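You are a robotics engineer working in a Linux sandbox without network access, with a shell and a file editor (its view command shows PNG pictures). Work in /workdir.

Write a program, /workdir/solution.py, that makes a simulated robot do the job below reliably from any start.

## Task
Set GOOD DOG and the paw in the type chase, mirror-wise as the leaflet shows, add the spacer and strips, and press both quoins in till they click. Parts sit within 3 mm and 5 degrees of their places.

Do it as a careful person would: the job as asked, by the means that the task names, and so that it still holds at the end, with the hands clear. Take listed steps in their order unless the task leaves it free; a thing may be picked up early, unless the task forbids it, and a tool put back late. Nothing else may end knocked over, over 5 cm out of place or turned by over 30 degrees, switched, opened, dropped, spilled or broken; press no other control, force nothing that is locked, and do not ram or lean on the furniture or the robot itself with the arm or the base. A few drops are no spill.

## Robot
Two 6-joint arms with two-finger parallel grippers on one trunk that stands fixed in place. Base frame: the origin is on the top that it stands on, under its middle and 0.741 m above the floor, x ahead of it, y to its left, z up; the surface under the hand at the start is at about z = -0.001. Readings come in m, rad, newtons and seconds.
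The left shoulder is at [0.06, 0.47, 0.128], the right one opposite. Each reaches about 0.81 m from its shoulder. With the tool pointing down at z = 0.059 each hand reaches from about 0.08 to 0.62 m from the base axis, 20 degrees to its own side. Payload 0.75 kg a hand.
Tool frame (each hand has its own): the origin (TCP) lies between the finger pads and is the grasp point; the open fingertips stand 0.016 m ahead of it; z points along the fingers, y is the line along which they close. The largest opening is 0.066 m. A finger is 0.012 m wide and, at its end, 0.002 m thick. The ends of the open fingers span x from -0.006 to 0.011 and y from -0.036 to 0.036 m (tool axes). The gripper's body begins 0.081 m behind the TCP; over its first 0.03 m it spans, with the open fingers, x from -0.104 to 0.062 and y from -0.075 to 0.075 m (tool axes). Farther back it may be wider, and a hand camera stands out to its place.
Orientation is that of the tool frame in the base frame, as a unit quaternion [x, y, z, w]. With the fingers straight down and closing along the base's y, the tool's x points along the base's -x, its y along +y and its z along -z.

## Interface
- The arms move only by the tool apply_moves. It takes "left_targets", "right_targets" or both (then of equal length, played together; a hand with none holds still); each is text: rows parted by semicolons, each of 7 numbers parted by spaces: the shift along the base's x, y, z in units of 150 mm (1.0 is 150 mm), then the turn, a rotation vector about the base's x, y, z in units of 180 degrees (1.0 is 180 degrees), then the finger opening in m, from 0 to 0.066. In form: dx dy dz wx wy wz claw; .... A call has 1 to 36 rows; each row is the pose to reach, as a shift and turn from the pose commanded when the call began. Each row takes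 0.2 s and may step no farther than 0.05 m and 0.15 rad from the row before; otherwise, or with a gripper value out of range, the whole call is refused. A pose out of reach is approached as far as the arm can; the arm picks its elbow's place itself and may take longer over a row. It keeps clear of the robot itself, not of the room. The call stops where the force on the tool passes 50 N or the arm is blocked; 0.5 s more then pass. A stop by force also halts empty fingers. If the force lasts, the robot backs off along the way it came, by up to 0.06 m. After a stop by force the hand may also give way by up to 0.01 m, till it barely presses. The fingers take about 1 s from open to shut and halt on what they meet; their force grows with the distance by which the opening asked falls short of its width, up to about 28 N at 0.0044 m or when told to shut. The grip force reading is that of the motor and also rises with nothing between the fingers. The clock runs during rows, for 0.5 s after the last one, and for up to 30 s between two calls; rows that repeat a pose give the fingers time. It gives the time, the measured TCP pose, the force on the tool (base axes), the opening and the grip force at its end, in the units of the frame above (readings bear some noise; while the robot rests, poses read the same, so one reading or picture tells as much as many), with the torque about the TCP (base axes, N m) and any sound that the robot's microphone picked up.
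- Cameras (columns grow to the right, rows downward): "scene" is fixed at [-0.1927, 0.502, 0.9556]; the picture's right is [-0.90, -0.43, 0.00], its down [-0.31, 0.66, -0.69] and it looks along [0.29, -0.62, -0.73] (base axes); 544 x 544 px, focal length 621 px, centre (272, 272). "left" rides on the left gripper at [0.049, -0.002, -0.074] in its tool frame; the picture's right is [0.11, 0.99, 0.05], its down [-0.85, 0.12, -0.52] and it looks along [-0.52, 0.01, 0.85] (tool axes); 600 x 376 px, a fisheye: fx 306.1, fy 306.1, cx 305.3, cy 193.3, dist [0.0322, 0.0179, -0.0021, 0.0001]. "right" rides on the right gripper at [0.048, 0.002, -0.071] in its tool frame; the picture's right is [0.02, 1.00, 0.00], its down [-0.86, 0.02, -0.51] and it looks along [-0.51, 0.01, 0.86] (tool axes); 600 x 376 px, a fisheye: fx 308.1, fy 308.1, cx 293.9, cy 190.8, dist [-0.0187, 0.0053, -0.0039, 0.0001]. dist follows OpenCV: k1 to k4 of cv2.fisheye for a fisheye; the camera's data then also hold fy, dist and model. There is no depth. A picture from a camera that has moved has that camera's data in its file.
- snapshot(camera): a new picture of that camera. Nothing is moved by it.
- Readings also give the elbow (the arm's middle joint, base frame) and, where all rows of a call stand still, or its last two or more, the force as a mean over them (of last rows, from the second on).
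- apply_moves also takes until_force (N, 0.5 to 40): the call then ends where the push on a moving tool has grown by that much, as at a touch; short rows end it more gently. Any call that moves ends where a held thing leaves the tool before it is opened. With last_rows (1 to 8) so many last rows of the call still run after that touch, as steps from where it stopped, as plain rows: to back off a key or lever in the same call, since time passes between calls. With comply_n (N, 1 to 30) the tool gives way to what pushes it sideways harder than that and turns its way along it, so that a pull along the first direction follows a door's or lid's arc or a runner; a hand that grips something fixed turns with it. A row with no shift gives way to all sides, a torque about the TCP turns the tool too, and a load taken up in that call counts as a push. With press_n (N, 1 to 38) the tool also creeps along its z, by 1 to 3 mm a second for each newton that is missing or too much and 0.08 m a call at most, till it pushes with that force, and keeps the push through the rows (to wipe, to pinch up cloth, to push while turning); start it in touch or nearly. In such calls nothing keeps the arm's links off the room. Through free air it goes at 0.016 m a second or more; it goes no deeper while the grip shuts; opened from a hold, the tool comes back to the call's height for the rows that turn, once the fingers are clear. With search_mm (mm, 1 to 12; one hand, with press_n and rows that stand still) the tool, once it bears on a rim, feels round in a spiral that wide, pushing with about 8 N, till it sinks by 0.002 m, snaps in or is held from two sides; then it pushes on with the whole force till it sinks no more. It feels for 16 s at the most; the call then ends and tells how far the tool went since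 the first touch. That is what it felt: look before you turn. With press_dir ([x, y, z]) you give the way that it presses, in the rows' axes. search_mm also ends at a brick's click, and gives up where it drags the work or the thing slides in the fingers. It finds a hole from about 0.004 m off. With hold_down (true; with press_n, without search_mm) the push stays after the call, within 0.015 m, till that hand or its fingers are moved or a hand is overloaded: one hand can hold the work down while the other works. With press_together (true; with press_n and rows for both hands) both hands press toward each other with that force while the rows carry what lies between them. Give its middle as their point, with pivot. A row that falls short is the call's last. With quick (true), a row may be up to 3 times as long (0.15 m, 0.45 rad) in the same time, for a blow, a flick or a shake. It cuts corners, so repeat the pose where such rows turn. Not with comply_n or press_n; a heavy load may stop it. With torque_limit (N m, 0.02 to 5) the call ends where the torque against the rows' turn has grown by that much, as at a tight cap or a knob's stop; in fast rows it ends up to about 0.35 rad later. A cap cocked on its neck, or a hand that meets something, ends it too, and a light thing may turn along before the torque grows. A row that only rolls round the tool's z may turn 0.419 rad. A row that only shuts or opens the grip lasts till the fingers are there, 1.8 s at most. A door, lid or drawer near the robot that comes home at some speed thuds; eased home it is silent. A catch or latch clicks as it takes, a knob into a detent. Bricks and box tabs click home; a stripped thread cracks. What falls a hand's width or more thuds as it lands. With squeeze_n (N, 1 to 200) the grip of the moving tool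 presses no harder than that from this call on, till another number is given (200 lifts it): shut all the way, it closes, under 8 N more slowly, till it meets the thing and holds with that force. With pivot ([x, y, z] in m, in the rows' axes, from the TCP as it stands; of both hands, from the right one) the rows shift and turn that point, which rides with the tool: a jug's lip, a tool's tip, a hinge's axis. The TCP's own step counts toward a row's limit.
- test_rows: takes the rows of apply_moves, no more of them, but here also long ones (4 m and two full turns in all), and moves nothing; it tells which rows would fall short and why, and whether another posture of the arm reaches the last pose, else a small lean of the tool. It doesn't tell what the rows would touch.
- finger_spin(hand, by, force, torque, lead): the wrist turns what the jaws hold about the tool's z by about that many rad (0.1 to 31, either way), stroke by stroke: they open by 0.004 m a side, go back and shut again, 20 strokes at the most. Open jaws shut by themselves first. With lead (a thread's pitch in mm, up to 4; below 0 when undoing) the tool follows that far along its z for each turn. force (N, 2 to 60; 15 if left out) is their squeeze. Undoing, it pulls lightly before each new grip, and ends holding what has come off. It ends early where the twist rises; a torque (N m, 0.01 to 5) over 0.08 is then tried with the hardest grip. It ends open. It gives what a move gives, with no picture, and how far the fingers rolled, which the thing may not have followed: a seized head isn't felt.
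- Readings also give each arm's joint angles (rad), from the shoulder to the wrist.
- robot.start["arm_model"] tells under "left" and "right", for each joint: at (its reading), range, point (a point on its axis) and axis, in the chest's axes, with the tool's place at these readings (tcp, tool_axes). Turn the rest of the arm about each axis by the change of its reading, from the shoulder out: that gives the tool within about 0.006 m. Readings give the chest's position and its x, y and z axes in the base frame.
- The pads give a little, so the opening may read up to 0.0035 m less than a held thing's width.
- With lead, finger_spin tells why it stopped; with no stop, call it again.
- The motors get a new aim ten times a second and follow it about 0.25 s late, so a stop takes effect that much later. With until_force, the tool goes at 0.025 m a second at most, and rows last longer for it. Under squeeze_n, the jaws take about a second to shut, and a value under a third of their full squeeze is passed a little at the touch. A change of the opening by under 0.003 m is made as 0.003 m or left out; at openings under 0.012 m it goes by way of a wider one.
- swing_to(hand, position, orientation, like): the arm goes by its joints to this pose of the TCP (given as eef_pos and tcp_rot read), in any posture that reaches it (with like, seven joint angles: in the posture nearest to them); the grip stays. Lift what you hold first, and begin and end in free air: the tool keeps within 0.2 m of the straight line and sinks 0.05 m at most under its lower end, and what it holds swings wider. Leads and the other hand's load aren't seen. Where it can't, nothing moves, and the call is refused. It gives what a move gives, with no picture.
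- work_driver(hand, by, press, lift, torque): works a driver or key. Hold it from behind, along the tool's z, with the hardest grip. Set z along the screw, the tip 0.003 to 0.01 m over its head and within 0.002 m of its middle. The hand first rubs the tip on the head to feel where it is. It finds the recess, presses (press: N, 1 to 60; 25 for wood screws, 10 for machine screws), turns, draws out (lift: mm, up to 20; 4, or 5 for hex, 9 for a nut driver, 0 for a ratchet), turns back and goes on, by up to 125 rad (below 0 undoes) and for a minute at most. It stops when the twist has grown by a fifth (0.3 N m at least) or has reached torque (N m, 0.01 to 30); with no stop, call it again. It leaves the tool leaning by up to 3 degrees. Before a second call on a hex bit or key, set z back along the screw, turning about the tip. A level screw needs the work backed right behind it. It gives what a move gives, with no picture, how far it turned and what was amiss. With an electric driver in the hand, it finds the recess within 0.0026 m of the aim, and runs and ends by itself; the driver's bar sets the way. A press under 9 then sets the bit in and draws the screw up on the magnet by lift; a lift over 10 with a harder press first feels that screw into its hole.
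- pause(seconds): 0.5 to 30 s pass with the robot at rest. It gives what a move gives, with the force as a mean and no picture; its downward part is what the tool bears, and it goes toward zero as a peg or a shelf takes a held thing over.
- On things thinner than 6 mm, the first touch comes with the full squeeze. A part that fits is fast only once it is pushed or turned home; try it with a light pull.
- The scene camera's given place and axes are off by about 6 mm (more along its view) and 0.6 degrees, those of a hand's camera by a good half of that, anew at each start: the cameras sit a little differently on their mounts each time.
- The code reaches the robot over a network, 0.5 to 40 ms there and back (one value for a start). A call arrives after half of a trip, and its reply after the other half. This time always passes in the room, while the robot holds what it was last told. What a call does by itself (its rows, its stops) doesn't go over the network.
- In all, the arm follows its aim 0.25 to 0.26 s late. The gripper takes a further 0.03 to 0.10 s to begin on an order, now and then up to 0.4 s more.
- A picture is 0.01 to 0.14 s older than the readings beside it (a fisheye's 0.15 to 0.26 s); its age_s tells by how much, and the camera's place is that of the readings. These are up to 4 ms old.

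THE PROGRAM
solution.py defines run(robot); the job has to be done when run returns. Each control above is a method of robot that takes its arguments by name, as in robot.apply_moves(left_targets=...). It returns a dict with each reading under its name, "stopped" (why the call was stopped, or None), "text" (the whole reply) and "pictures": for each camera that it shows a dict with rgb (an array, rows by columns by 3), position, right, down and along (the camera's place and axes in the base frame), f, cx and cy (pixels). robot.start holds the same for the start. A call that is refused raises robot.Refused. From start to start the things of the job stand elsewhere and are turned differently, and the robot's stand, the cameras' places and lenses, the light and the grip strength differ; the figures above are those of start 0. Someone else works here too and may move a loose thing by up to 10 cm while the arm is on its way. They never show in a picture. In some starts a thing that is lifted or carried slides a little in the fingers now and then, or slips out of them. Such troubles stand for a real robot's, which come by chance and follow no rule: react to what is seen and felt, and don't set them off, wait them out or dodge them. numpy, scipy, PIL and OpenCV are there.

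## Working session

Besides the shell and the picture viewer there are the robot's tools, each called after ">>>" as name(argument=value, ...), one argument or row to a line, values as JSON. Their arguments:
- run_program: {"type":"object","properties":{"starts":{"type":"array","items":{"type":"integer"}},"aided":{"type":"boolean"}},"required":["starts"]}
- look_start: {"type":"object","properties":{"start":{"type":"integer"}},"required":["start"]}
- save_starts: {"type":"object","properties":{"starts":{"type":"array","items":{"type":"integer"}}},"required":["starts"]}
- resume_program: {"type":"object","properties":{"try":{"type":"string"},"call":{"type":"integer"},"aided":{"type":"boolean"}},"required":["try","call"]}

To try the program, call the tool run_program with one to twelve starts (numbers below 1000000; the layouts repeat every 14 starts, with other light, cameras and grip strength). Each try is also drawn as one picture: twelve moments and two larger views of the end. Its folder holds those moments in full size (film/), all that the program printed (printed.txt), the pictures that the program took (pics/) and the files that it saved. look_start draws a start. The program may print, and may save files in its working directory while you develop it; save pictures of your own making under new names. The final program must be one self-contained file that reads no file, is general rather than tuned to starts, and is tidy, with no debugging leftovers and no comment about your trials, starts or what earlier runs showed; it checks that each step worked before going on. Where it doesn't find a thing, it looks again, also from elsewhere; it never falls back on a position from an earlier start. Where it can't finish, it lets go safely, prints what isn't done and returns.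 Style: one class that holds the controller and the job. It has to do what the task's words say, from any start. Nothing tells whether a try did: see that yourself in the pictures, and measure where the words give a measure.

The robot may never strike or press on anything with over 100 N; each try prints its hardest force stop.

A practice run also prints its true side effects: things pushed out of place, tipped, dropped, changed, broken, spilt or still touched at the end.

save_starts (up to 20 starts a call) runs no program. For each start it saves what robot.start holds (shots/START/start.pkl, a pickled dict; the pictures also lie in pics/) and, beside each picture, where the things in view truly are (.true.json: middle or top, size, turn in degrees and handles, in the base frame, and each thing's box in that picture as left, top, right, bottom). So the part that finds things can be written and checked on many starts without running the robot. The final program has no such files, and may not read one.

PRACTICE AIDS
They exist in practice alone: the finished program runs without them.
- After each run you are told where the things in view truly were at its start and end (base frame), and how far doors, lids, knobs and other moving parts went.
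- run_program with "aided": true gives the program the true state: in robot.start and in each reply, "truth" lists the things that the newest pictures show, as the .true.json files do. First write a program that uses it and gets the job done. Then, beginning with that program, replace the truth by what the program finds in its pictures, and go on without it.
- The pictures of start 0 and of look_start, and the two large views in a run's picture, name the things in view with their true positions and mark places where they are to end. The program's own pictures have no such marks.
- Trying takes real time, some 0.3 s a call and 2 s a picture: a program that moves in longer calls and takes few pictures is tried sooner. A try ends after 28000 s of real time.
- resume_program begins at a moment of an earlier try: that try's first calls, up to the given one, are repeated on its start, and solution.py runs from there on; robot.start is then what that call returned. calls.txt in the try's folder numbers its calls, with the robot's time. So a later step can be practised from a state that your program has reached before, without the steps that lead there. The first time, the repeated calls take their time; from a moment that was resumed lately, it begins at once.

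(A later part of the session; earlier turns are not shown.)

```bash
cd /workdir/dev; ls; wc -l src/*; cat x2.py; cat build.py
```

```text
ba.pkl
ba.py
ba2.pkl
ba2.py
base0.py
build.py
cam.py
det.pkl
ed.py
fing.py
g.py
gl.pkl
hook.py
kin.py
leaf.py
off.py
res.py
sol.py
src
src_022
st.py
stats.py
t.py
t2.py
t3.py
tr.py
trk.py
truth.pkl
tt.out
tt.py
x1.py
x2.py
x3.py
x4.py
   72 src/a_head.py
  166 src/b_geo.py
  141 src/c_move.py
  171 src/d_cam.py
  116 src/e_calib.py
   68 src/f_parts.py
  147 src/g_find.py
  170 src/h_survey.py
  100 src/i_plan.py
  331 src/j_job.py
 1482 total
def main(s):
    s.pdrop,s.pwild=PDROP
    if s.slots: s.prepare=lambda:0
    s.work()
    print([x.steps for x in s.slots],np.abs([s.offset(x,x.seen)[0] for x in s.slots if x.seen is not None]).max(0))
PDROP=0.008,0.4
import sys,glob,os
d=os.path.dirname(os.path.abspath(__file__))
s=''.join(open(f).read() for f in sorted(glob.glob(d+'/src/*.py'))).rstrip()+'\n'
open(d+'/sol.py','w').write(s)
for f in sys.argv[1:]: s+='\n\n'+open(d+'/'+f).read()
open(d+'/../solution.py','w').write(s)
compile(s,'solution.py','exec')
```

```bash
cd /workdir/dev; cat src/i_plan.py
```

```text
    # ------------------------------------------------------------------ planning a hold

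    def finger_points(self, width):
        """Points all over the ends of both fingers, in the hand's frame."""
        points = []
        for side, rise in product((-1, 1), range(0, 31, 2)):
            near, far, outer = self.finger_corners(width, side, rise)
            points += [near + a * (far - near) + b * (outer - near) for a, b in product((0, 0.5, 1), (0, 1))]
        return np.array(points)

    def girth(self, kind, grasp):
        """A part's width between the fingers; a grasp is the hand's pose in the part's frame."""
        return self.size(kind)[abs(grasp[:3, 1]).argmax()]

    def holds_for_chase(self, part):
        """The ways to take a part straight to the chase. A strip is held at its end, where the chase has room."""
        length, _, height = self.size(part.kind)
        if part.kind in TYPE:
            ways = product((0, 90, 180, 270), [0], [8.5])
        elif "quoin" in part.kind:
            ways = product((90, 270), [0], [7])
        elif "strip" in part.kind:
            ways = product((0, 180), [length / 2 - 6], [7])
        else:
            ways = product((0, 180), (0, 0.2 * length, 0.4 * length), [8])
        for (yaw, along, depth), tilt, turn in product(ways, TILTS, self.likenesses(part.kind)):
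            place = along, 0, height / 2 - depth + 3 * abs(np.sin(tilt))
            grasp = self.frame(place, Z * np.radians(yaw)) @ self.frame(turn=Y * tilt) @ DOWN
            yield Record(pose=part.pose @ turn, grasp=grasp, rest=None, cost=2 * abs(tilt) + 4 * tilt ** 2 + along / 30)

    def holds_for_table(self, part):
        """The ways to take a part to a free spot and to let it go there.

        It is let go as it lies, or tipped toward upright. A bar that lies on its side is first stood on its end.
        """
        size, face = self.size(part.kind), abs(part.pose[2, :3]).argmax()
        up = np.eye(3)[face] * np.sign(part.pose[2, face])
        axis = X if face == 2 else np.cross(Z, up)
        level = self.frame(turn=Rotation.from_matrix(np.transpose([np.cross(axis, up), axis, up])).as_rotvec())
        ways = [(yaw, max(0, size[face] / 2 - 7) * Z, 0 * X, 8 if up[2] > 0 else 22) for yaw in (0, 90, 180, 270)]
        if up[2] <= 0:
            ways += [(yaw, 0 * Z, (82 if "quoin" in part.kind else 66) * Y, 6) for yaw in (0, 180)]
        if face == 1 and size[0] > 56:
            ways += [(yaw, end * (size[0] / 2 - 12) * Y, end * 90 * X, 8) for yaw, end in product((90, 270), (-1, 1))]
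        for (yaw, place, tip, cost), tilt in product(ways, TILTS):
            grasp = level @ self.frame(place, Z * np.radians(yaw)) @ self.frame(turn=Y * tilt) @ DOWN
            rest = self.frame(turn=np.radians(tip)) @ np.linalg.inv(level)
            slant = self.slant(rest @ grasp)
            if self.girth(part.kind, grasp) < OPEN - 6:
                yield Record(pose=part.pose, grasp=grasp, rest=rest, cost=cost + slant ** 2 + 30 * max(0, slant - 0.9))

    @staticmethod
    def slant(hand):
        return np.arccos(np.clip(-hand[..., 2, 2], -1, 1))

    def tightness(self, *hands):
        """What it costs that the arm comes near the room or itself at these poses."""
        clear = np.min([self.clearance(each) for each in hands], axis=0)
        return 0.3 * np.maximum(0, 12 - clear) + np.maximum(0, -clear)

    def landing(self, slot, grasp):
        """The pose in the chase nearest to a slot at which a part and the fingers have room; and what room lacks."""
        if "quoin" in slot.kind:
            return slot.pose, 0.0
        fingers = self.apply(slot.pose @ grasp, self.finger_points(self.girth(slot.kind, grasp)))
        outline = self.apply(slot.pose, self.shapes[slot.kind].edges[:, 0] * self.scale)
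        right, down = np.array([HALF_X, HALF_Y]) * self.scale - (outline[:, :2] * (1, -1)).max(0) - BEHIND
        shifts = np.array(list(product(np.geomspace(MARGIN, min(right, 20), 14),
                                       -np.geomspace(MARGIN, min(down, 20), 14), [0])))
        rooms = [self.room(points + shifts[:, None], self.forme(but=slot))
                 for points in (outline[outline[:, 2] < 1], fingers[fingers[:, 2] < fingers[:, 2].min() + 20])]
        lack = (1, 0.3) @ np.maximum(0, MARGIN - np.array(rooms))
        best = np.argmin(lack + 0.02 * abs(shifts).sum(1))
        return self.frame(shifts[best]) @ slot.pose, lack[best]

    def plan_hold(self, part, slot):
        """Chooses a hold that suits both where a part lies and where it has to go."""
        holds = [*self.holds_for_chase(part), *self.holds_for_table(part)]
        hands = np.array([hold.pose @ hold.grasp for hold in holds])
        costs = self.tightness(hands, self.raised(hands, 40), self.backed(hands)) + self.slant(hands) ** 2
        costs += [hold.cost for hold in holds] + 0.3 * abs(self.joints_for(hands)[:, 5] - self.joints[5])
        others = [solid for solid in self.things(but=part) if self.apart(solid[1], part.pose) < 190]
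        best, least = None, np.inf
        for index in np.argsort(costs):
            hold, hand, cost = holds[index], hands[index], costs[index]
            if cost > least:
                break
            if hold.rest is None:
                pose, lack = self.landing(slot, hold.grasp)
                there = self.chase @ pose @ hold.grasp
                cost += 3 * lack + self.tightness(there) + 0.15 * abs(self.joints_for(there) - self.joints_for(hand))[5]
            for spare, extra in ((14, 0), (8, 0.5), (4, 2)):
                opening = min(self.girth(part.kind, hold.grasp) + spare, OPEN)
                fingers = self.apply(hand, self.finger_points(opening))
                room = min(self.room(fingers, others), fingers[:, 2].min() - self.table + 1)
                total = cost + extra + np.maximum(0, 3 - room) + 2 * np.maximum(0, -room)
                if total < least:
                    best, least, hold.opening = hold, total, opening
        return best
```

```bash
cd /workdir/dev; cat src/j_job.py | head -330
```

```text
    # ------------------------------------------------------------------ fetching a part

    def choose(self, kind, near):
        """A loose part of this kind: of those that look most like it, the nearest to a spot."""
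        def candidates():
            return [part for part in self.loose if part.kind == kind and self.doubt(part) < 3]

        self.search([kind], near)
        for spot in sorted([near[:2], *SEARCH_SPOTS], key=lambda each: np.linalg.norm(each - near[:2])):
            if not candidates():
                self.trace(kind, spot)
        if not candidates():
            raise RuntimeError(f"no {kind} was found on the table")
        needed = sum(slot.kind == kind and slot.seen is None for slot in self.slots)
        best = sorted(candidates(), key=lambda part: self.doubt(part) - part.merit)[:needed]
        return min(best, key=lambda part: (self.doubt(part), np.linalg.norm(part.pose[:3, 3] - near)))

    def confirm(self, part):
        """Measures a part anew from close by; gives None if it isn't there any more."""
        view = self.look()
        standing = part.pose[2, 2] > 0.99 and self.on_table(part.kind, part.pose, 2)
        found = [each for each in self.observe(view, part.pose[:3, 3], 90) if self.overlap(each, part)]
        guesses = np.array([each.pose for each in [part, *found * int(standing)] if each.kind == part.kind])
        if part.kind == "O" and part.pose[2, 2] > 0.9:
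            guesses = np.vstack([guesses, guesses @ self.frame(turn=Z * np.pi / 2)])
        fresh = self.measure(view, part.kind, guesses, (6, 3, 0.01 if standing else 0.04, 0.1), self.forme(self.chase))
        rivals = [each for each in found if standing and each.kind != part.kind]
        if not fresh or fresh.merit < max([0.6 if standing else 0.5, *(each.merit for each in rivals)]):
            self.dismiss(part)
            self.barred.append(self.hand)
            return None
        self.forget(part, *found)
        self.loose.append(fresh)
        return fresh

    def approach(self, slot):
        """Brings the open hand over a part for the slot, looking again till the part is where it aims."""
        near, fresh, sightings = self.chase[:3, 3], None, 0
        for _ in range(14):
            part = fresh or self.choose(slot.kind, near)
            hold = self.plan_hold(part, slot)
            above = self.backed(hold.pose @ hold.grasp)
            if self.clearance(np.array([above, hold.pose @ hold.grasp])).min() < -12:
                self.dismiss(part)
                fresh, sightings = None, 0
                continue
            off = self.difference(self.hand, above)
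            if fresh and np.linalg.norm(off[:3]) < 12 and np.linalg.norm(off[3:]) < 0.15:
                return part, hold
            self.opening = OPEN
            self.travel(above)
            if sightings == 3:
                return part, hold
            near, fresh = part.pose[:3, 3], self.confirm(part)
            sightings = sightings + 1 if fresh else 0
        raise RuntimeError(f"the {slot.kind} could not be made out from close by")

    def pick(self, slot):
        """Takes up a part for the slot; gives the hold, or None if the fingers did not get it."""
        part, hold = self.approach(slot)
        hand = hold.pose @ hold.grasp
        self.opening = hold.opening
        if self.settle(self.backed(hand, 15), 1.2) and self.settle(hand):
            self.grip(0)
            if -5 < self.width - self.girth(slot.kind, hold.grasp) < 3:
                grasp = np.linalg.inv(hold.pose) @ self.hand
                self.held = Record(kind=slot.kind, grasp=grasp @ self.frame(np.linalg.inv(grasp)[1, 3] * Y))
                self.forget(part)
                self.move(self.raised(hand, 20), step=8)
                return hold
        self.barred.append(hand)
        self.let_go(hold.opening)
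        return None

    def holding(self):
        return bool(self.held) and self.width > 0.5 * self.girth(self.held.kind, self.held.grasp)

    def carried(self):
        """The held part's pose."""
        return self.hand @ np.linalg.inv(self.held.grasp)

    def watch_grasp(self, view):
        """Measures how the part lies in the fingers, as it may have slid or swung there."""
        swings = self.frame(turn=np.outer((0, -0.1, 0.1, -0.25, 0.25), Y))
        found = self.measure(view, self.held.kind, self.hand @ swings @ np.linalg.inv(self.held.grasp),
                             (3, 2.5, 0.04, 0.05), self.forme(self.chase), 9)
        if found:
            self.held.grasp = np.linalg.inv(found.pose) @ self.hand

    def let_go(self, opening):
        """Opens the fingers so far and draws them back."""
        self.grip(opening)
        self.held = None
        if self.move(self.backed(self.hand, 20), step=8):
            self.opening = OPEN
            self.move(self.backed(self.hand, 20), step=8)

    def put_aside(self, rest):
        """Lets the held part go on a free spot of the table, tipped as given and turned round; gives its pose."""
        hand = rest @ self.held.grasp
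        ways = np.array(list(product(range(130, 450, 25), range(-400, 50, 25), np.radians(range(0, 360, 30)))))
        places = self.frame(ways * (1, 1, 0) + Z * (self.table + 1 - self.lowest(hand)), ways * Z)
        hands = places @ hand
        spine = self.apply(rest, np.outer(np.linspace(-0.5, 0.5, 5), self.size(self.held.kind) * X))
        spines = places[:, None, :3, 3] + spine @ np.swapaxes(places[:, :3, :3], 1, 2)
        room = self.room(spines - 50 * Z, self.things())
        room = np.minimum(room, (self.leaflet[:3, 3] - places[:, :3, 3]) @ self.leaflet[:3, 0] - 60)
        costs = self.tightness(hands, self.raised(hands, 40), self.backed(hands))
        costs += np.maximum(0, 45 - room) ** 2 / 60 + hands[:, :3, 1] @ self.hand[:3, 1]
        costs += abs(np.linalg.norm(ways[:, :2] - self.shoulder[:2], axis=1) - 380) / 100
        for post, radius in (((0, 0), MAST_RADIUS), (self.shoulder[:2], BASE_RADIUS)):
            costs += np.maximum(0, radius + 135 - np.linalg.norm(self.backed(hands, 140)[:, :2, 3] - post, axis=1)) / 4
        hand = hands[costs.argmin()]
        self.travel(self.raised(hand, 20))
        if self.holding():
            self.settle(self.raised(hand, 6), 2)
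            self.move(hand, step=3, free=False)
        pose = self.carried()
        self.let_go(self.width + 12)
        return pose

    # ------------------------------------------------------------------ setting a part

    def chase_in(self, view):
        """The chase's pose as this view shows it."""
        solids = self.forme(self.chase)[1:] + ([(self.shapes[self.held.kind], self.carried())] if self.held else [])
        found = self.fit(view, self.chase_shape, self.chase, (1.5, 1.0, 0.003, 0.01), solids=solids)
        return found.pose if found.support > 0.4 else self.chase

    def lay(self, slot):
        """Carries the held part to the chase and lowers it by its slot; tells whether it is seen to stand there."""
        chase = self.chase
        for _ in range(8):
            goal = chase @ self.landing(slot, self.held.grasp)[0]
            hand, off = goal @ self.held.grasp, self.difference(goal, self.carried())
            if (abs(off) < (4, 4, 3.5, 0.08, 0.08, 0.08)).all():
                return True
            if not self.holding() or self.clearance(hand) < -10:
                break
            self.clicked = False
            if np.linalg.norm(off[:2]) > 12 or off[2] < 22:
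                self.travel(self.raised(hand, 35))
            elif all(self.settle(self.raised(hand, by), near) and self.holding() for by, near in ((27, 0.9), (14, 2))):
                self.move(hand, step=5, free=False)
            if self.holding():
                view = self.look()
                self.watch_grasp(view)
                chase = self.chase_in(view)
        return False

    def offset(self, slot, pose):
        """A pose in the chase against a slot: the shift along the chase's axes, the tilt and the turn."""
        turns = self.difference(slot.pose, pose @ self.likenesses(slot.kind))[:, 3:]
        turn = min(turns, key=np.linalg.norm)
        return (pose - slot.pose)[:3, 3], np.linalg.norm(turn[:2]), turn[2]

    def adopt(self, slot, pose):
        """Takes a part at this pose in the chase for the slot's, if it stands where it can be pushed home."""
        (x, y, z), tilt, turn = self.offset(slot, pose)
        far = 3 if "quoin" in slot.kind else 25
        if -3 < x < far and -far < y < 3 and abs(z) < 4.5 and tilt < 0.1 and abs(turn) < 0.25:
            slot.seen = self.frame((x, y, 0)) @ slot.pose @ self.frame(turn=Z * turn)
            return True
        return False

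    def recognise(self, slot, view, chase, guess, spread):
        """Measures a slot's part in a view; tells whether it stands there."""
        found = self.measure(view, slot.kind, guess, spread, self.forme(chase, slot))
        return bool(found) and self.adopt(slot, np.linalg.inv(chase) @ found.pose)

    def recover(self, slot, spot):
        """Finds out where a slot's part has come to lie."""
        slot.seen, slot.done = None, False
        part = self.trace(slot.kind, spot)
        if part and self.adopt(slot, np.linalg.inv(self.chase) @ part.pose):
            self.forget(part)

    def bring(self, slot):
        """Takes a part one step on: to its slot, or, if it lies badly for that, to a free spot."""
        hold = self.pick(slot)
        if hold is None:
            return
        laid = hold.rest is None and self.lay(slot)
        pose = self.carried()
        if laid or not self.holding():
            self.let_go(self.width + 5)
            view = self.look()
            if not laid or not self.recognise(slot, view, self.chase_in(view), pose, (3, 2, 0.02, 0.05)):
                self.recover(slot, pose[:3, 3])
            return
        pose = self.put_aside(np.eye(4) if hold.rest is None else hold.rest)
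        if abs(pose[2, 0]) > 0.99 and self.lift_of(slot.kind, pose) < 5:
            self.loose.append(Record(kind=slot.kind, pose=pose, merit=1.0, distance=0))
        else:
            self.recover(slot, pose[:3, 3])

    def push(self, slot, way):
        """Pushes a part along one of the chase's axes till it lies tight, with one finger of the leaning hand."""
        across = np.cross(way, Z)
        reach, breadth = abs(np.array([way, across]) @ slot.seen[:3, :3]) @ self.size(slot.kind) / 2
        leaning = (self.frame(turn=0.36 * across) @ self.upright((0, 0, 0), np.arctan2(way[0], -way[1]))
                   @ self.frame(-OPEN / 2 * Y))
        options = np.array(list(product((4, 3, 2), (7, 9, 11, 13, 15), breadth * np.array([0, -0.3, 0.3]))))
        tips = slot.seen[:3, 3] * (1, 1, 0) - reach * way + options @ (-way, Z, across)
        room = self.room(self.apply(leaning, self.finger_points(OPEN)) + tips[:, None] - Z, self.forme(but=slot))
        best = np.argmax(np.minimum(room, 2) + abs(options) @ (1.2, -0.4, -0.1))
        if room[best] < -3:
            return
        start = self.chase @ self.frame(tips[best]) @ leaning
        gap, rise = (slot.pose - slot.seen)[:3, 3] @ way, 30 - tips[best, 2]
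        self.opening = OPEN
        self.travel(self.raised(start, rise))
        if self.settle(self.raised(start, rise - 6), 1.5) and self.settle(start, 1.5):
            self.move(self.frame((gap + 6) * self.chase[:3, :3] @ way) @ start, step=3, free=False)
            start = self.frame(gap * self.chase[:3, :3] @ way) @ start
            slot.seen = self.frame(gap * way) @ slot.seen
        self.move(start, self.raised(start, rise), step=10)

    def inspect(self):
        """Measures all that is set; looks from other sides, and then round about, for what it doesn't see."""
        unseen = [slot for slot in self.slots if slot.seen is not None]
        for yaw in (np.pi / 2, 0, np.pi):
            if unseen:
                view = self.look_at(self.chase[:3, 3], 185, yaw)
                chase = self.chase_in(view)
                unseen = [slot for slot in unseen if not self.recognise(
                    slot, view, chase, chase @ np.array([slot.seen, slot.pose]), (2, 0.3, 0.005, 0.05))]
        for slot in unseen:
            self.recover(slot, self.apply(self.chase, slot.seen[:3, 3]))

    def within(self, slot, gap, angle):
        """Whether a slot's part is seen so near its place."""
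        if slot.seen is None:
            return False
        shift, _, turn = self.offset(slot, slot.seen)
        return max(shift[0], -shift[1]) < gap and abs(turn) < np.radians(angle)

    def tighten(self, slot):
        """Pushes a part into the corner that the others leave, first along its length; tells whether it lies tight."""
        width, depth = abs(slot.pose[:2, :3]) @ self.size(slot.kind)
        for _ in range(3):
            if slot.seen is None or self.within(slot, 0.9, 1.7):
                break
            for way in (-X, Y) if width > depth + 1 else (Y, -X):
                self.push(slot, way)
            self.inspect()
        return self.within(slot, 2, 4)

    def press(self, slot):
        """Presses a quoin straight down with both fingertips, harder and harder, till it clicks."""
        length, _, height = self.size(slot.kind)
        tops = np.array([self.upright((*slot.seen[:2, 3], height + 1), self.yaw_of(slot.pose) + turn)
                         for turn in (-np.pi / 2, np.pi / 2)])
        top = tops[abs(self.joints_for(self.chase @ tops)[:, 5]).argmin()]
        self.opening = 0.55 * length
        self.travel(self.chase @ self.raised(top, 25))
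        top = self.chase_in(self.look()) @ top
        self.settle(self.raised(top, 5))
        self.move(top, step=2, free=False)
        levers = np.array([(self.hand_at(self.joints + 1e-4 * each) - self.hand)[2, 3] / 1e-4 for each in np.eye(6)])
        touching = self.inverse(self.command)
        for force in range(6, 64, 3):
            done = self.send([self.forward(touching - levers * force / STIFFNESS)] * 4)
            if self.clicked or not done or self.reply["right_contact_force"][2] > 42:
                break
        self.send([self.forward(touching)] * 2)
        self.move(self.raised(top, 25), step=8)

    def lock(self, slot):
        """Presses a quoin home; tells whether it has clicked and sits in its place."""
        for _ in range(3):
            self.press(slot)
            self.inspect()
            if self.clicked or slot.seen is None:
                break
        return self.clicked and self.within(slot, 2.5, 4.5)

    # ------------------------------------------------------------------ the job

    def advance(self, slot):
        """Takes the next step for a slot. A part that won't go home is taken out and set anew."""
        if slot.seen is None:
            self.bring(slot)
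            return
        slot.done = self.lock(slot) if "quoin" in slot.kind else self.tighten(slot)
        if not slot.done and slot.seen is not None:
            self.loose.append(Record(kind=slot.kind, pose=self.chase @ slot.seen, merit=1.0, distance=0))
            slot.seen = None

    def prepare(self):
        self.park_left_arm()
        self.survey(self.find_chase())
        for kind, x, y, turn in FORME:
            place = np.array([x - HALF_X, y + HALF_Y, SIZES[kind][2] / 2]) * self.scale
            self.slots.append(Record(kind=kind, pose=self.frame(place, Z * np.radians(turn)), seen=None, done=False, steps=0))
        self.search([slot.kind for slot in self.slots], np.array((200, -300, self.table)))

    def set_forme(self):
        while undone := [slot for slot in self.slots if not slot.done]:
            slot = undone[0]
            slot.steps += 1
            if slot.steps > 16:
                raise RuntimeError(f"the {slot.kind} would not go into its place")
            self.advance(slot)

    def withdraw(self):
        """Puts down what is still held and takes the hand clear of the work."""
        if self.holding():
            self.put_aside(np.eye(4))
        self.travel(self.home)

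    def work(self):
        """Does the whole job and tells what, if anything, isn't done."""
        for steps in ((self.prepare, self.set_forme), (self.withdraw,)):
            try:
                for step in steps:
                    step()
            except (RuntimeError, self.robot.Refused) as trouble:
                print(f"Stopped: {trouble}.")
        undone = [slot.kind for slot in self.slots if not (slot.done and self.within(slot, 3, 5))]
        if not self.slots:
            print("Not done: no part is set.")
        elif undone:
            print(f"Not done, as not seen in place: {', '.join(undone)}.")
        else:
            print("The forme is set and both quoins have clicked.")


def run(robot):
```

```bash
cd /workdir/dev; cat src/a_head.py src/b_geo.py src/c_move.py
```

```text
"""Sets GOOD DOG and the paw in the type chase and locks the forme with its two quoins.

The right arm does the job and is guided by its own camera. Lengths are in mm, angles in rad,
poses are 4 x 4 matrices. The hand's frame is the tool frame moved to between the fingertips.
The chase's frame lies in the middle of its bed: x to the right and y to the top, as on the
leaflet. A part's frame lies in the middle of its body. The kit's measures are nominal; how
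much larger or smaller this kit is, is measured.
"""
import re
from itertools import product
from types import SimpleNamespace as Record

import cv2
import numpy as np
from scipy.ndimage import gaussian_filter1d
from scipy.optimize import least_squares
from scipy.spatial.transform import Rotation

X, Y, Z = np.eye(3)

# The arm: how far its joints sag under load, how far they trail by friction without and per load,
# their stiffness (N mm / rad), and how far the robot's flank stands out beyond the shoulder.
SAG = np.array([0, 0.014, 0.009, 0.003, 0.006, 0])
PLAY = np.array([0.0025, 0.0025, 0.0035, 0.002, 0.003, 0.002]), np.array([0, 0.009, 0.003, 0, 0, 0])
STIFFNESS = 230e3
FLANK = 80.0
BASE_RADIUS, MAST_RADIUS = 101.0, 35.0
MAST_BEND = (-55.0, 0.0)

# The hand: points round its body, and balls (place, radius) that have to keep off the robot's own parts.
OPEN = 66.0
TIP = np.array([3.0, 0.0, 15.8])
DOWN = np.diag([-1.0, 1.0, -1.0, 1.0])
HULL = np.array([(x, side * np.interp(x, (-104, -40, 40, 72), (35, 75, 75, 30)), -97)
                 for x, side in product(np.linspace(-104, 72, 9), np.linspace(-1, 1, 7))])
TILTS = np.radians(np.arange(-42, 43, 6))
BALLS = np.array([(-4, 28, -60, 45), (-4, -28, -60, 45), (0, 30, 0, 20), (0, -30, 0, 20),
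                  (-45, 0, -170, 30), (50, 0, -100, 15)])

# The chase: half its inner size, its walls, and the ribs that guide the quoins.
HALF_X, HALF_Y = 64.0, 46.85
WALL, WALL_TOP, BED = 11.7, 11.4, 6.2
RIB_WIDTH, RIB_LENGTH = 4.2, 9.0
FOOT_RIBS, SIDE_RIBS = (-41.55, 17.97), (-5.32, 33.9)

# The parts: their sizes, how far a sign stands out of its block, the quoins' taper, hue and saturation.
SIZES = {"D": (22, 26, 22), "O": (26, 26, 22), "G": (24, 26, 22), "paw": (26, 26, 22),
         "spacer": (98, 12, 17), "short strip": (64, 14, 17), "long strip": (112, 14, 17),
         "short quoin": (34, 14, 22), "long quoin": (54, 14, 22)}
TYPE = ("D", "O", "G", "paw")
RELIEF = 1.2
TAPER = (2.5, 6.0)
TAN, BROWN = ((5, 70), (0.12, 0.75)), ((-15, 50), (0.2, 0.8))
COLOURS = {"D": TAN, "O": TAN, "G": TAN, "paw": ((-35, 30), (0.3, 1)),
           "spacer": ((190, 255), (0.3, 1)), "short strip": BROWN, "long strip": BROWN,
           "short quoin": ((-5, 50), (0.4, 1)), "long quoin": ((90, 170), (0.2, 1))}

# The forme in the leaflet's order: each part's middle from the chase's top left corner, and its turn.
FORME = (("D", 11, -13, 0), ("O", 35, -13, 0), ("O", 61, -13, 0), ("G", 86, -13, 0), ("spacer", 49, -32, 0),
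         ("paw", 13, -51, 0), ("G", 38, -51, 0), ("O", 63, -51, 0), ("D", 87, -51, 0),
         ("short strip", 105, -32, -90), ("long strip", 56, -71, 0),
         ("short quoin", 120.5, -32.55, -90), ("long quoin", 52.2, -86.2, 0))

# The table: the spots from which it is searched, its left end for this job, and how far the leaflet leans back.
SEARCH_SPOTS = (*product((110, 220, 330, 440), (-390, -210, -30)), (20, -220), (220, 100))
LEFT_END = 110.0
LEAFLET_LEAN = np.radians(27)

# The room left under what is carried, round a part as it is set down, and behind it for a finger.
HEADROOM, MARGIN, BEHIND = 12.0, 2.5, 10.5


class Typesetter:
    """The controller and the job."""

    def __init__(self, robot):
        self.robot = robot
        self.reply = robot.start
        arm = robot.start["arm_model"]["right"]
        points = 1000 * (np.array(arm["point"] + [arm["tcp"]]) + robot.start["chest position"])
        self.shoulder = points[1]
        upper, fore, hand = np.diff(points[[1, 3, 5, 7]], axis=0)
        self.links = np.linalg.norm([upper, fore, hand], axis=1)
        outward = np.array([np.cos(arm["at"][0]), np.sin(arm["at"][0]), 0])
        self.crank = np.arctan2(upper @ outward, upper[2]) - arm["at"][1]
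        self.limits = np.array(arm["range"])[[0, 1, 3, 4, 5, 6]].T

        # What the arm was last told, how much more each joint sags and trails, and the way it last went.
        self.command = self.frame(self.forward(self.joints - SAG * self.load(self.joints))[:3, 3]) @ DOWN
        self.droop, self.trail = np.zeros(6), np.zeros(6)
        self.heading = np.zeros(6)
        self.opening = OPEN
        self.halts = 0
        self.home = self.command @ self.frame(TIP)

        # Joint offsets (5), flex (4), flange (6), the chase's place and turn (4), the kit's scale.
        self.calibration = np.r_[np.zeros(19), 1.0]
        self.bracket = np.linalg.inv(self.reading()) @ self.camera_reading(robot.start["pictures"]["right"])
        self.mount = self.frame(-TIP) @ self.bracket
        self.sightings = []
        self.chase = np.eye(4)
        self.chase_shape = self.make_chase()
        self.shapes = {kind: self.make_part(kind) for kind in SIZES}
        self.white = np.ones(3)
        self.leaflet = None
        self.barred = []
        self.loose = []
        self.slots = []
        self.doubts = []
        self.held = None
        self.clicked = False

    # ------------------------------------------------------------------ poses

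    @staticmethod
    def frame(shift=(0, 0, 0), turn=(0, 0, 0)):
        """The pose (or poses) with this shift and rotation vector."""
        shift, turn = np.broadcast_arrays(np.asarray(shift, float), np.asarray(turn, float))
        pose = np.zeros(shift.shape[:-1] + (4, 4))
        pose[..., :3, :3] = Rotation.from_rotvec(turn.copy()).as_matrix()
        pose[..., :3, 3] = shift
        pose[..., 3, 3] = 1
        return pose

    @staticmethod
    def difference(a, b):
        """Shift and rotation vector from pose a to pose b, in a's axes."""
        step = np.linalg.inv(a) @ b
        return np.concatenate([step[..., :3, 3], Rotation.from_matrix(step[..., :3, :3]).as_rotvec()], -1)

    @staticmethod
    def apply(pose, points):
        return np.asarray(points) @ pose[:3, :3].T + pose[:3, 3]

    @staticmethod
    def yaw_of(pose):
        return np.arctan2(pose[1, 0], pose[0, 0])

    # ------------------------------------------------------------------ the arm

    def reading(self):
        """The tool's pose as the motors tell it."""
        return self.frame(1000 * np.array(self.reply["right_eef_pos"]),
                          Rotation.from_quat(self.reply["right_tcp_rot"]).as_rotvec())

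    def forward(self, joints):
        """The tool's pose at these joint angles."""
        waist, lift, elbow = np.moveaxis(joints[..., :3], -1, 0)
        upper = Rotation.from_euler("ZY", np.stack([waist, lift + self.crank], -1))
        fore = Rotation.from_euler("ZY", np.stack([waist, lift + elbow], -1))
        tool = fore * Rotation.from_euler("ZYZ", joints[..., 3:])
        place = self.shoulder + sum(turn.apply(Z * link) for turn, link in zip((upper, fore, tool), self.links))
        return self.frame(place, tool.as_rotvec())

    def inverse(self, pose):
        """The joint angles for a tool pose; the arm is stretched toward one that is too far."""
        upper, fore, hand = self.links
        x, y, z = np.moveaxis(pose[..., :3, 3] - hand * pose[..., :3, 2] - self.shoulder, -1, 0)
        span = np.sqrt(x * x + y * y + z * z)
        slope = np.arctan2(np.hypot(x, y), z)
        rise = np.arccos(np.clip((upper ** 2 + span ** 2 - fore ** 2) / (2 * upper * span), -1, 1))
        fall = np.arccos(np.clip((fore ** 2 + span ** 2 - upper ** 2) / (2 * fore * span), -1, 1))
        waist, lift = np.arctan2(y, x), slope - rise - self.crank
        forearm = Rotation.from_euler("ZY", np.stack([waist, slope + fall], -1))
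        wrist = (forearm.inv() * Rotation.from_matrix(pose[..., :3, :3])).as_euler("ZYZ")
        return np.concatenate([np.stack([waist, lift, slope + fall - lift], -1), wrist], -1)

    def load(self, joints):
        """How much of the arm's weight bears on each joint."""
        lift, elbow, roll, pitch = np.moveaxis(joints[..., 1:5], -1, 0)
        fore = np.sin(lift + elbow)
        hand = fore * np.cos(pitch) * np.cos(roll) + np.cos(lift + elbow) * np.sin(pitch)
        twist = -fore * np.sin(pitch) * np.sin(roll)
        return np.stack([0 * lift, np.sin(lift + self.crank) + 0.7 * fore, fore, twist, hand, 0 * lift], -1)

    def joint_errors(self, joints, calibration):
        """How far the joints truly are from their readings: an offset, and a flex under weight."""
        return np.r_[0, calibration[:5]] + np.r_[0, calibration[5:9], 0] * self.load(joints)

    def hand_at(self, joints, calibration=None):
        """Where the hand truly is at these joint readings."""
        calibration = self.calibration if calibration is None else calibration
        flange = self.frame(TIP + calibration[9:12], calibration[12:15])
        return self.forward(joints + self.joint_errors(joints, calibration)) @ flange

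    def joints_for(self, hand):
        """The joint readings at which the hand truly has this pose."""
        flange = self.frame(TIP + self.calibration[9:12], self.calibration[12:15])
        true = self.inverse(hand @ np.linalg.inv(flange))
        return true - self.joint_errors(true - self.joint_errors(true, self.calibration), self.calibration)

    def clearance(self, hand):
        """How far the arm keeps from the room and from itself at hand poses; far below 0 if out of reach.

        The elbow and the hand stay inside the robot's own flank, as a wall may stand close beside it.
        """
        joints = self.joints_for(hand)
        wrist = hand[..., :3, 3] - (self.links[2] + TIP[2]) * hand[..., :3, 2]
        inside = ((joints > self.limits[0] + 0.08) & (joints < self.limits[1] - 0.08)).all(-1)
        inside &= (joints[..., 2] > 0.25) & (joints[..., 4] > 0.3)
        inside &= np.linalg.norm(wrist - self.shoulder, axis=-1) < self.links[:2].sum() - 15
        elbow = self.links[0] * np.sin(joints[..., 1] + self.crank) * np.sin(joints[..., 0])
        body, balls = (hand[..., None, :3, 3] + points @ np.swapaxes(hand[..., :3, :3], -1, -2)
                       for points in (HULL, BALLS[:, :3]))
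        height = body[..., 2] - self.table - 5
        low = body[height < 45] - 45 * Z
        beside = np.minimum(self.room(low[:, None], self.things()), LEFT_END - low[:, 1]) - 15
        height[height < 45] = np.clip(beside, height[height < 45] - 26, height[height < 45])
        gaps = [height, body[..., 1] - self.shoulder[1] + FLANK, elbow[..., None] + FLANK - 50,
                np.linalg.norm((balls - self.shoulder)[..., :2], axis=-1) - BALLS[:, 3] - BASE_RADIUS,
                np.linalg.norm(balls[..., :2], axis=-1) - BALLS[:, 3] - MAST_RADIUS,
                np.linalg.norm(wrist[..., None, :2] - MAST_BEND, axis=-1) - 75 - MAST_RADIUS]
        gaps += [np.linalg.norm(body - self.apply(pose, HULL), axis=-1).max(-1, keepdims=True) - 15
                 for pose in self.barred]
        if self.leaflet is not None:
            gaps.append((self.leaflet[:3, 3] - body) @ self.leaflet[:3, 0])
        return np.where(inside, np.concatenate(gaps, -1).min(-1), -200)

    @property
    def joints(self):
        return self.inverse(self.reading())

    @property
    def hand(self):
        return self.hand_at(self.joints)

    @property
    def width(self):
        return 1000 * self.reply["right_width"]

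    @property
    def scale(self):
        return self.calibration[19]

    @property
    def table(self):
        return self.calibration[17] - BED * self.scale

    # ------------------------------------------------------------------ moving

    def line(self, start, goal, step):
        """Hand poses from start (left out) to goal, at most `step` apart and slowing down at the end."""
        turn = goal[:3, :3] @ start[:3, :3].T
        swing = np.arctan2(turn[1, 0] - turn[0, 1], turn[0, 0] + turn[1, 1])
        change = self.joints_for(goal) - self.joints_for(start)
        swing += 2 * np.pi * round((change[0] - change[5] - swing) / (2 * np.pi))
        lean = (Rotation.from_rotvec(-swing * Z) * Rotation.from_matrix(turn)).as_rotvec()
        shift = goal[:3, 3] - start[:3, 3]
        count = int(max(np.linalg.norm(shift) / step, np.hypot(swing, np.linalg.norm(lean)) / 0.11)) + 1
        share = np.r_[1:count, count - 0.45, count - 0.12, count][:, None] / count
        poses = self.frame(turn=share * swing * Z) @ self.frame(turn=share * lean) @ start
        poses[:, :3, 3] = start[:3, 3] + share * shift
        return poses

    def path(self, goals, step):
        return np.vstack([self.line(a, b, step) for a, b in zip((self.hand, *goals), goals)])

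    def send(self, commands):
        """Plays tool commands; tells whether they ran to their end."""
        for begin in range(0, len(commands), 24):
            poses = np.array([self.command, *commands[begin:begin + 24]])
            shifts = (poses[1:] - self.command)[:, :3, 3] / 150
            turns = Rotation.from_matrix(poses[1:, :3, :3] @ self.command[:3, :3].T).as_rotvec() / np.pi
            rows = [" ".join(f"{value:.7f}" for value in (*shift, *turn, self.opening / 1000))
                    for shift, turn in zip(shifts, turns)]
            self.reply = self.robot.apply_moves(right_targets=";".join(rows))
            self.command = poses[-1]
            self.clicked |= any(sound in str(self.reply.get("heard")) for sound in ("snap", "click"))
            if self.reply["stopped"]:
                self.command, self.heading = self.reading(), np.zeros(6)
                return False
            if short := re.search(r"row (\d+):.*?short by ([\d.]+) m and ([\d.]+) rad", self.reply["text"]):
                asked, before = poses[int(short[1])], poses[int(short[1]) - 1]
                back = self.difference(asked, before).reshape(2, 3)
                lack = 1000 * float(short[2]) + 200 * float(short[3])
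                self.command = asked @ self.frame(*back * lack / (np.linalg.norm(back, axis=1) @ (1, 200) + 0.1))
                return False
        return True

    def command_for(self, joints, drag=1.0):
        """The tool command that brings the joints to these readings, against their sag and friction."""
        load = self.load(joints)
        lead = (PLAY[0] + PLAY[1] * abs(load) + self.trail) * self.heading
        return self.forward(joints - SAG * load - self.droop + drag * lead)

    def move(self, *goals, step=20.0, free=True):
        """Moves the hand straight through the goals; tells whether nothing stopped it.

        Where the move ends in free air, it learns how far the joints rest off their aims.
        """
        aims = self.joints_for(self.path(goals, step))
        before, commands = self.joints, [self.command]
        moved = np.zeros(6, bool)
        for aim in aims:
            moving = abs(aim - before) > 0.001
            self.heading = np.where(moving, np.sign(aim - before), self.heading)
            before, moved = np.where(moving, aim, before), moved | moving
            command = self.command_for(aim, np.where(moved, 1, 0.5))
            stride = self.difference(commands[-1], command)
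            pieces = int(max(np.linalg.norm(stride[:3]) / (1.5 * step), np.linalg.norm(stride[3:]) / 0.125)) + 1
            share = np.arange(1, pieces + 1)[:, None] / pieces
            commands += list(commands[-1] @ self.frame(share * stride[:3], share * stride[3:]))
        done = self.send(commands[1:] + commands[-1:])
        if not done:
            self.barred.append(goals[-1])
        elif free:
            miss = np.clip(self.joints - aims[-1], -0.008, 0.008) * moved
            self.droop = np.clip(self.droop + 0.25 * miss, -0.03, 0.03)
            self.trail = np.clip(self.trail - 0.15 * miss * self.heading, -0.004, 0.004)
        return done

    def miss(self, goal):
        return np.linalg.norm((self.hand - goal)[:3, 3] * (1, 1, 0.7))

    def settle(self, goal, within=0.9):
        """Moves to a goal close by and corrects the hand's place; tells whether it got there."""
        for step in (6, 2, 2, 2):
            if not self.move(goal, step=step) or not within < self.miss(goal) < 7:
                break
        return self.miss(goal) < 3.5

    def lowest(self, hand):
        """The height of the lowest point of the hand and of what it holds."""
        points = [HULL, self.finger_points(self.width + 3 if self.held else OPEN)]
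        if self.held:
            points.append(self.corners(self.held.kind, np.linalg.inv(self.held.grasp)))
        return self.apply(hand, np.vstack(points))[:, 2].min()

    def travel(self, goal, step=20.0):
        """Goes to a goal in free air, over all that lies on the table; by the table's middle if need be.

        If it ends far off, the arm's last command is not known rightly, and is reckoned anew from where it rests.
        """
        tops = [self.corners(part.kind, part.pose)[:, 2].max() for part in self.loose]
        height = max([self.table + 30, *tops]) + HEADROOM
        ends = [self.hand, goal]
        lifts = [max(0, height - self.lowest(pose)) for pose in ends]
        lifted = list(map(self.raised, ends, lifts))
        middle = self.shoulder * (1, 1, 0) + (190, 270, min(pose[2, 3] for pose in lifted))
        hubs = [self.frame(middle, Z * (0.96 - self.joints_for(pose)[0])) @ self.frame(-pose[:3, 3]) @ pose
                for pose in ends]
        first = lifted[:1] if lifts[0] > 3 else []
        last = [lifted[1], goal] if lifts[1] > 3 else [goal]
        routes = [first + between + last for between in ([], hubs[:1], hubs[1:], hubs)]
        enough = min(5, self.clearance(np.array(ends)).min() - 2)
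        route = max(routes, key=lambda goals: min(enough, self.clearance(self.path(goals, step)).min()))
        self.halts = 0 if self.move(*route, step=step) else self.halts + 1
        if self.halts > 3:
            raise RuntimeError("the arm is stopped again and again")
        if not self.halts and self.miss(goal) > 7:
            self.command = self.command_for(self.joints)
            self.move(goal, step=6)

    def grip(self, opening):
        self.opening = float(np.clip(opening, 0, OPEN))
        self.send([self.command] * 3)

    def raised(self, pose, by):
        return self.frame(by * Z) @ pose

    def backed(self, hand, by=40):
        """The hand drawn back along its fingers."""
        return hand @ self.frame(-by * Z)

    def upright(self, place, yaw):
        """The hand pointing down at a place, its camera looking along yaw."""
        return self.frame(place, Z * yaw) @ DOWN

    def park_left_arm(self):
        """Takes the idle hand to its own side if it hangs over the work."""
        for _ in range(3):
            place = np.array(self.reply["left_eef_pos"])
            if place[1] > 0.35:
                return
            shifts = np.linspace(0 * place, (0.33, 0.42, 0.33) - place, 21)[1:] / 0.15
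            rows = [f"{x:.5f} {y:.5f} {z:.5f} 0 0 0 {OPEN / 1000}" for x, y, z in shifts]
            self.reply = self.robot.apply_moves(left_targets=";".join(rows))
        raise RuntimeError("the left hand could not be moved out of the way")
```

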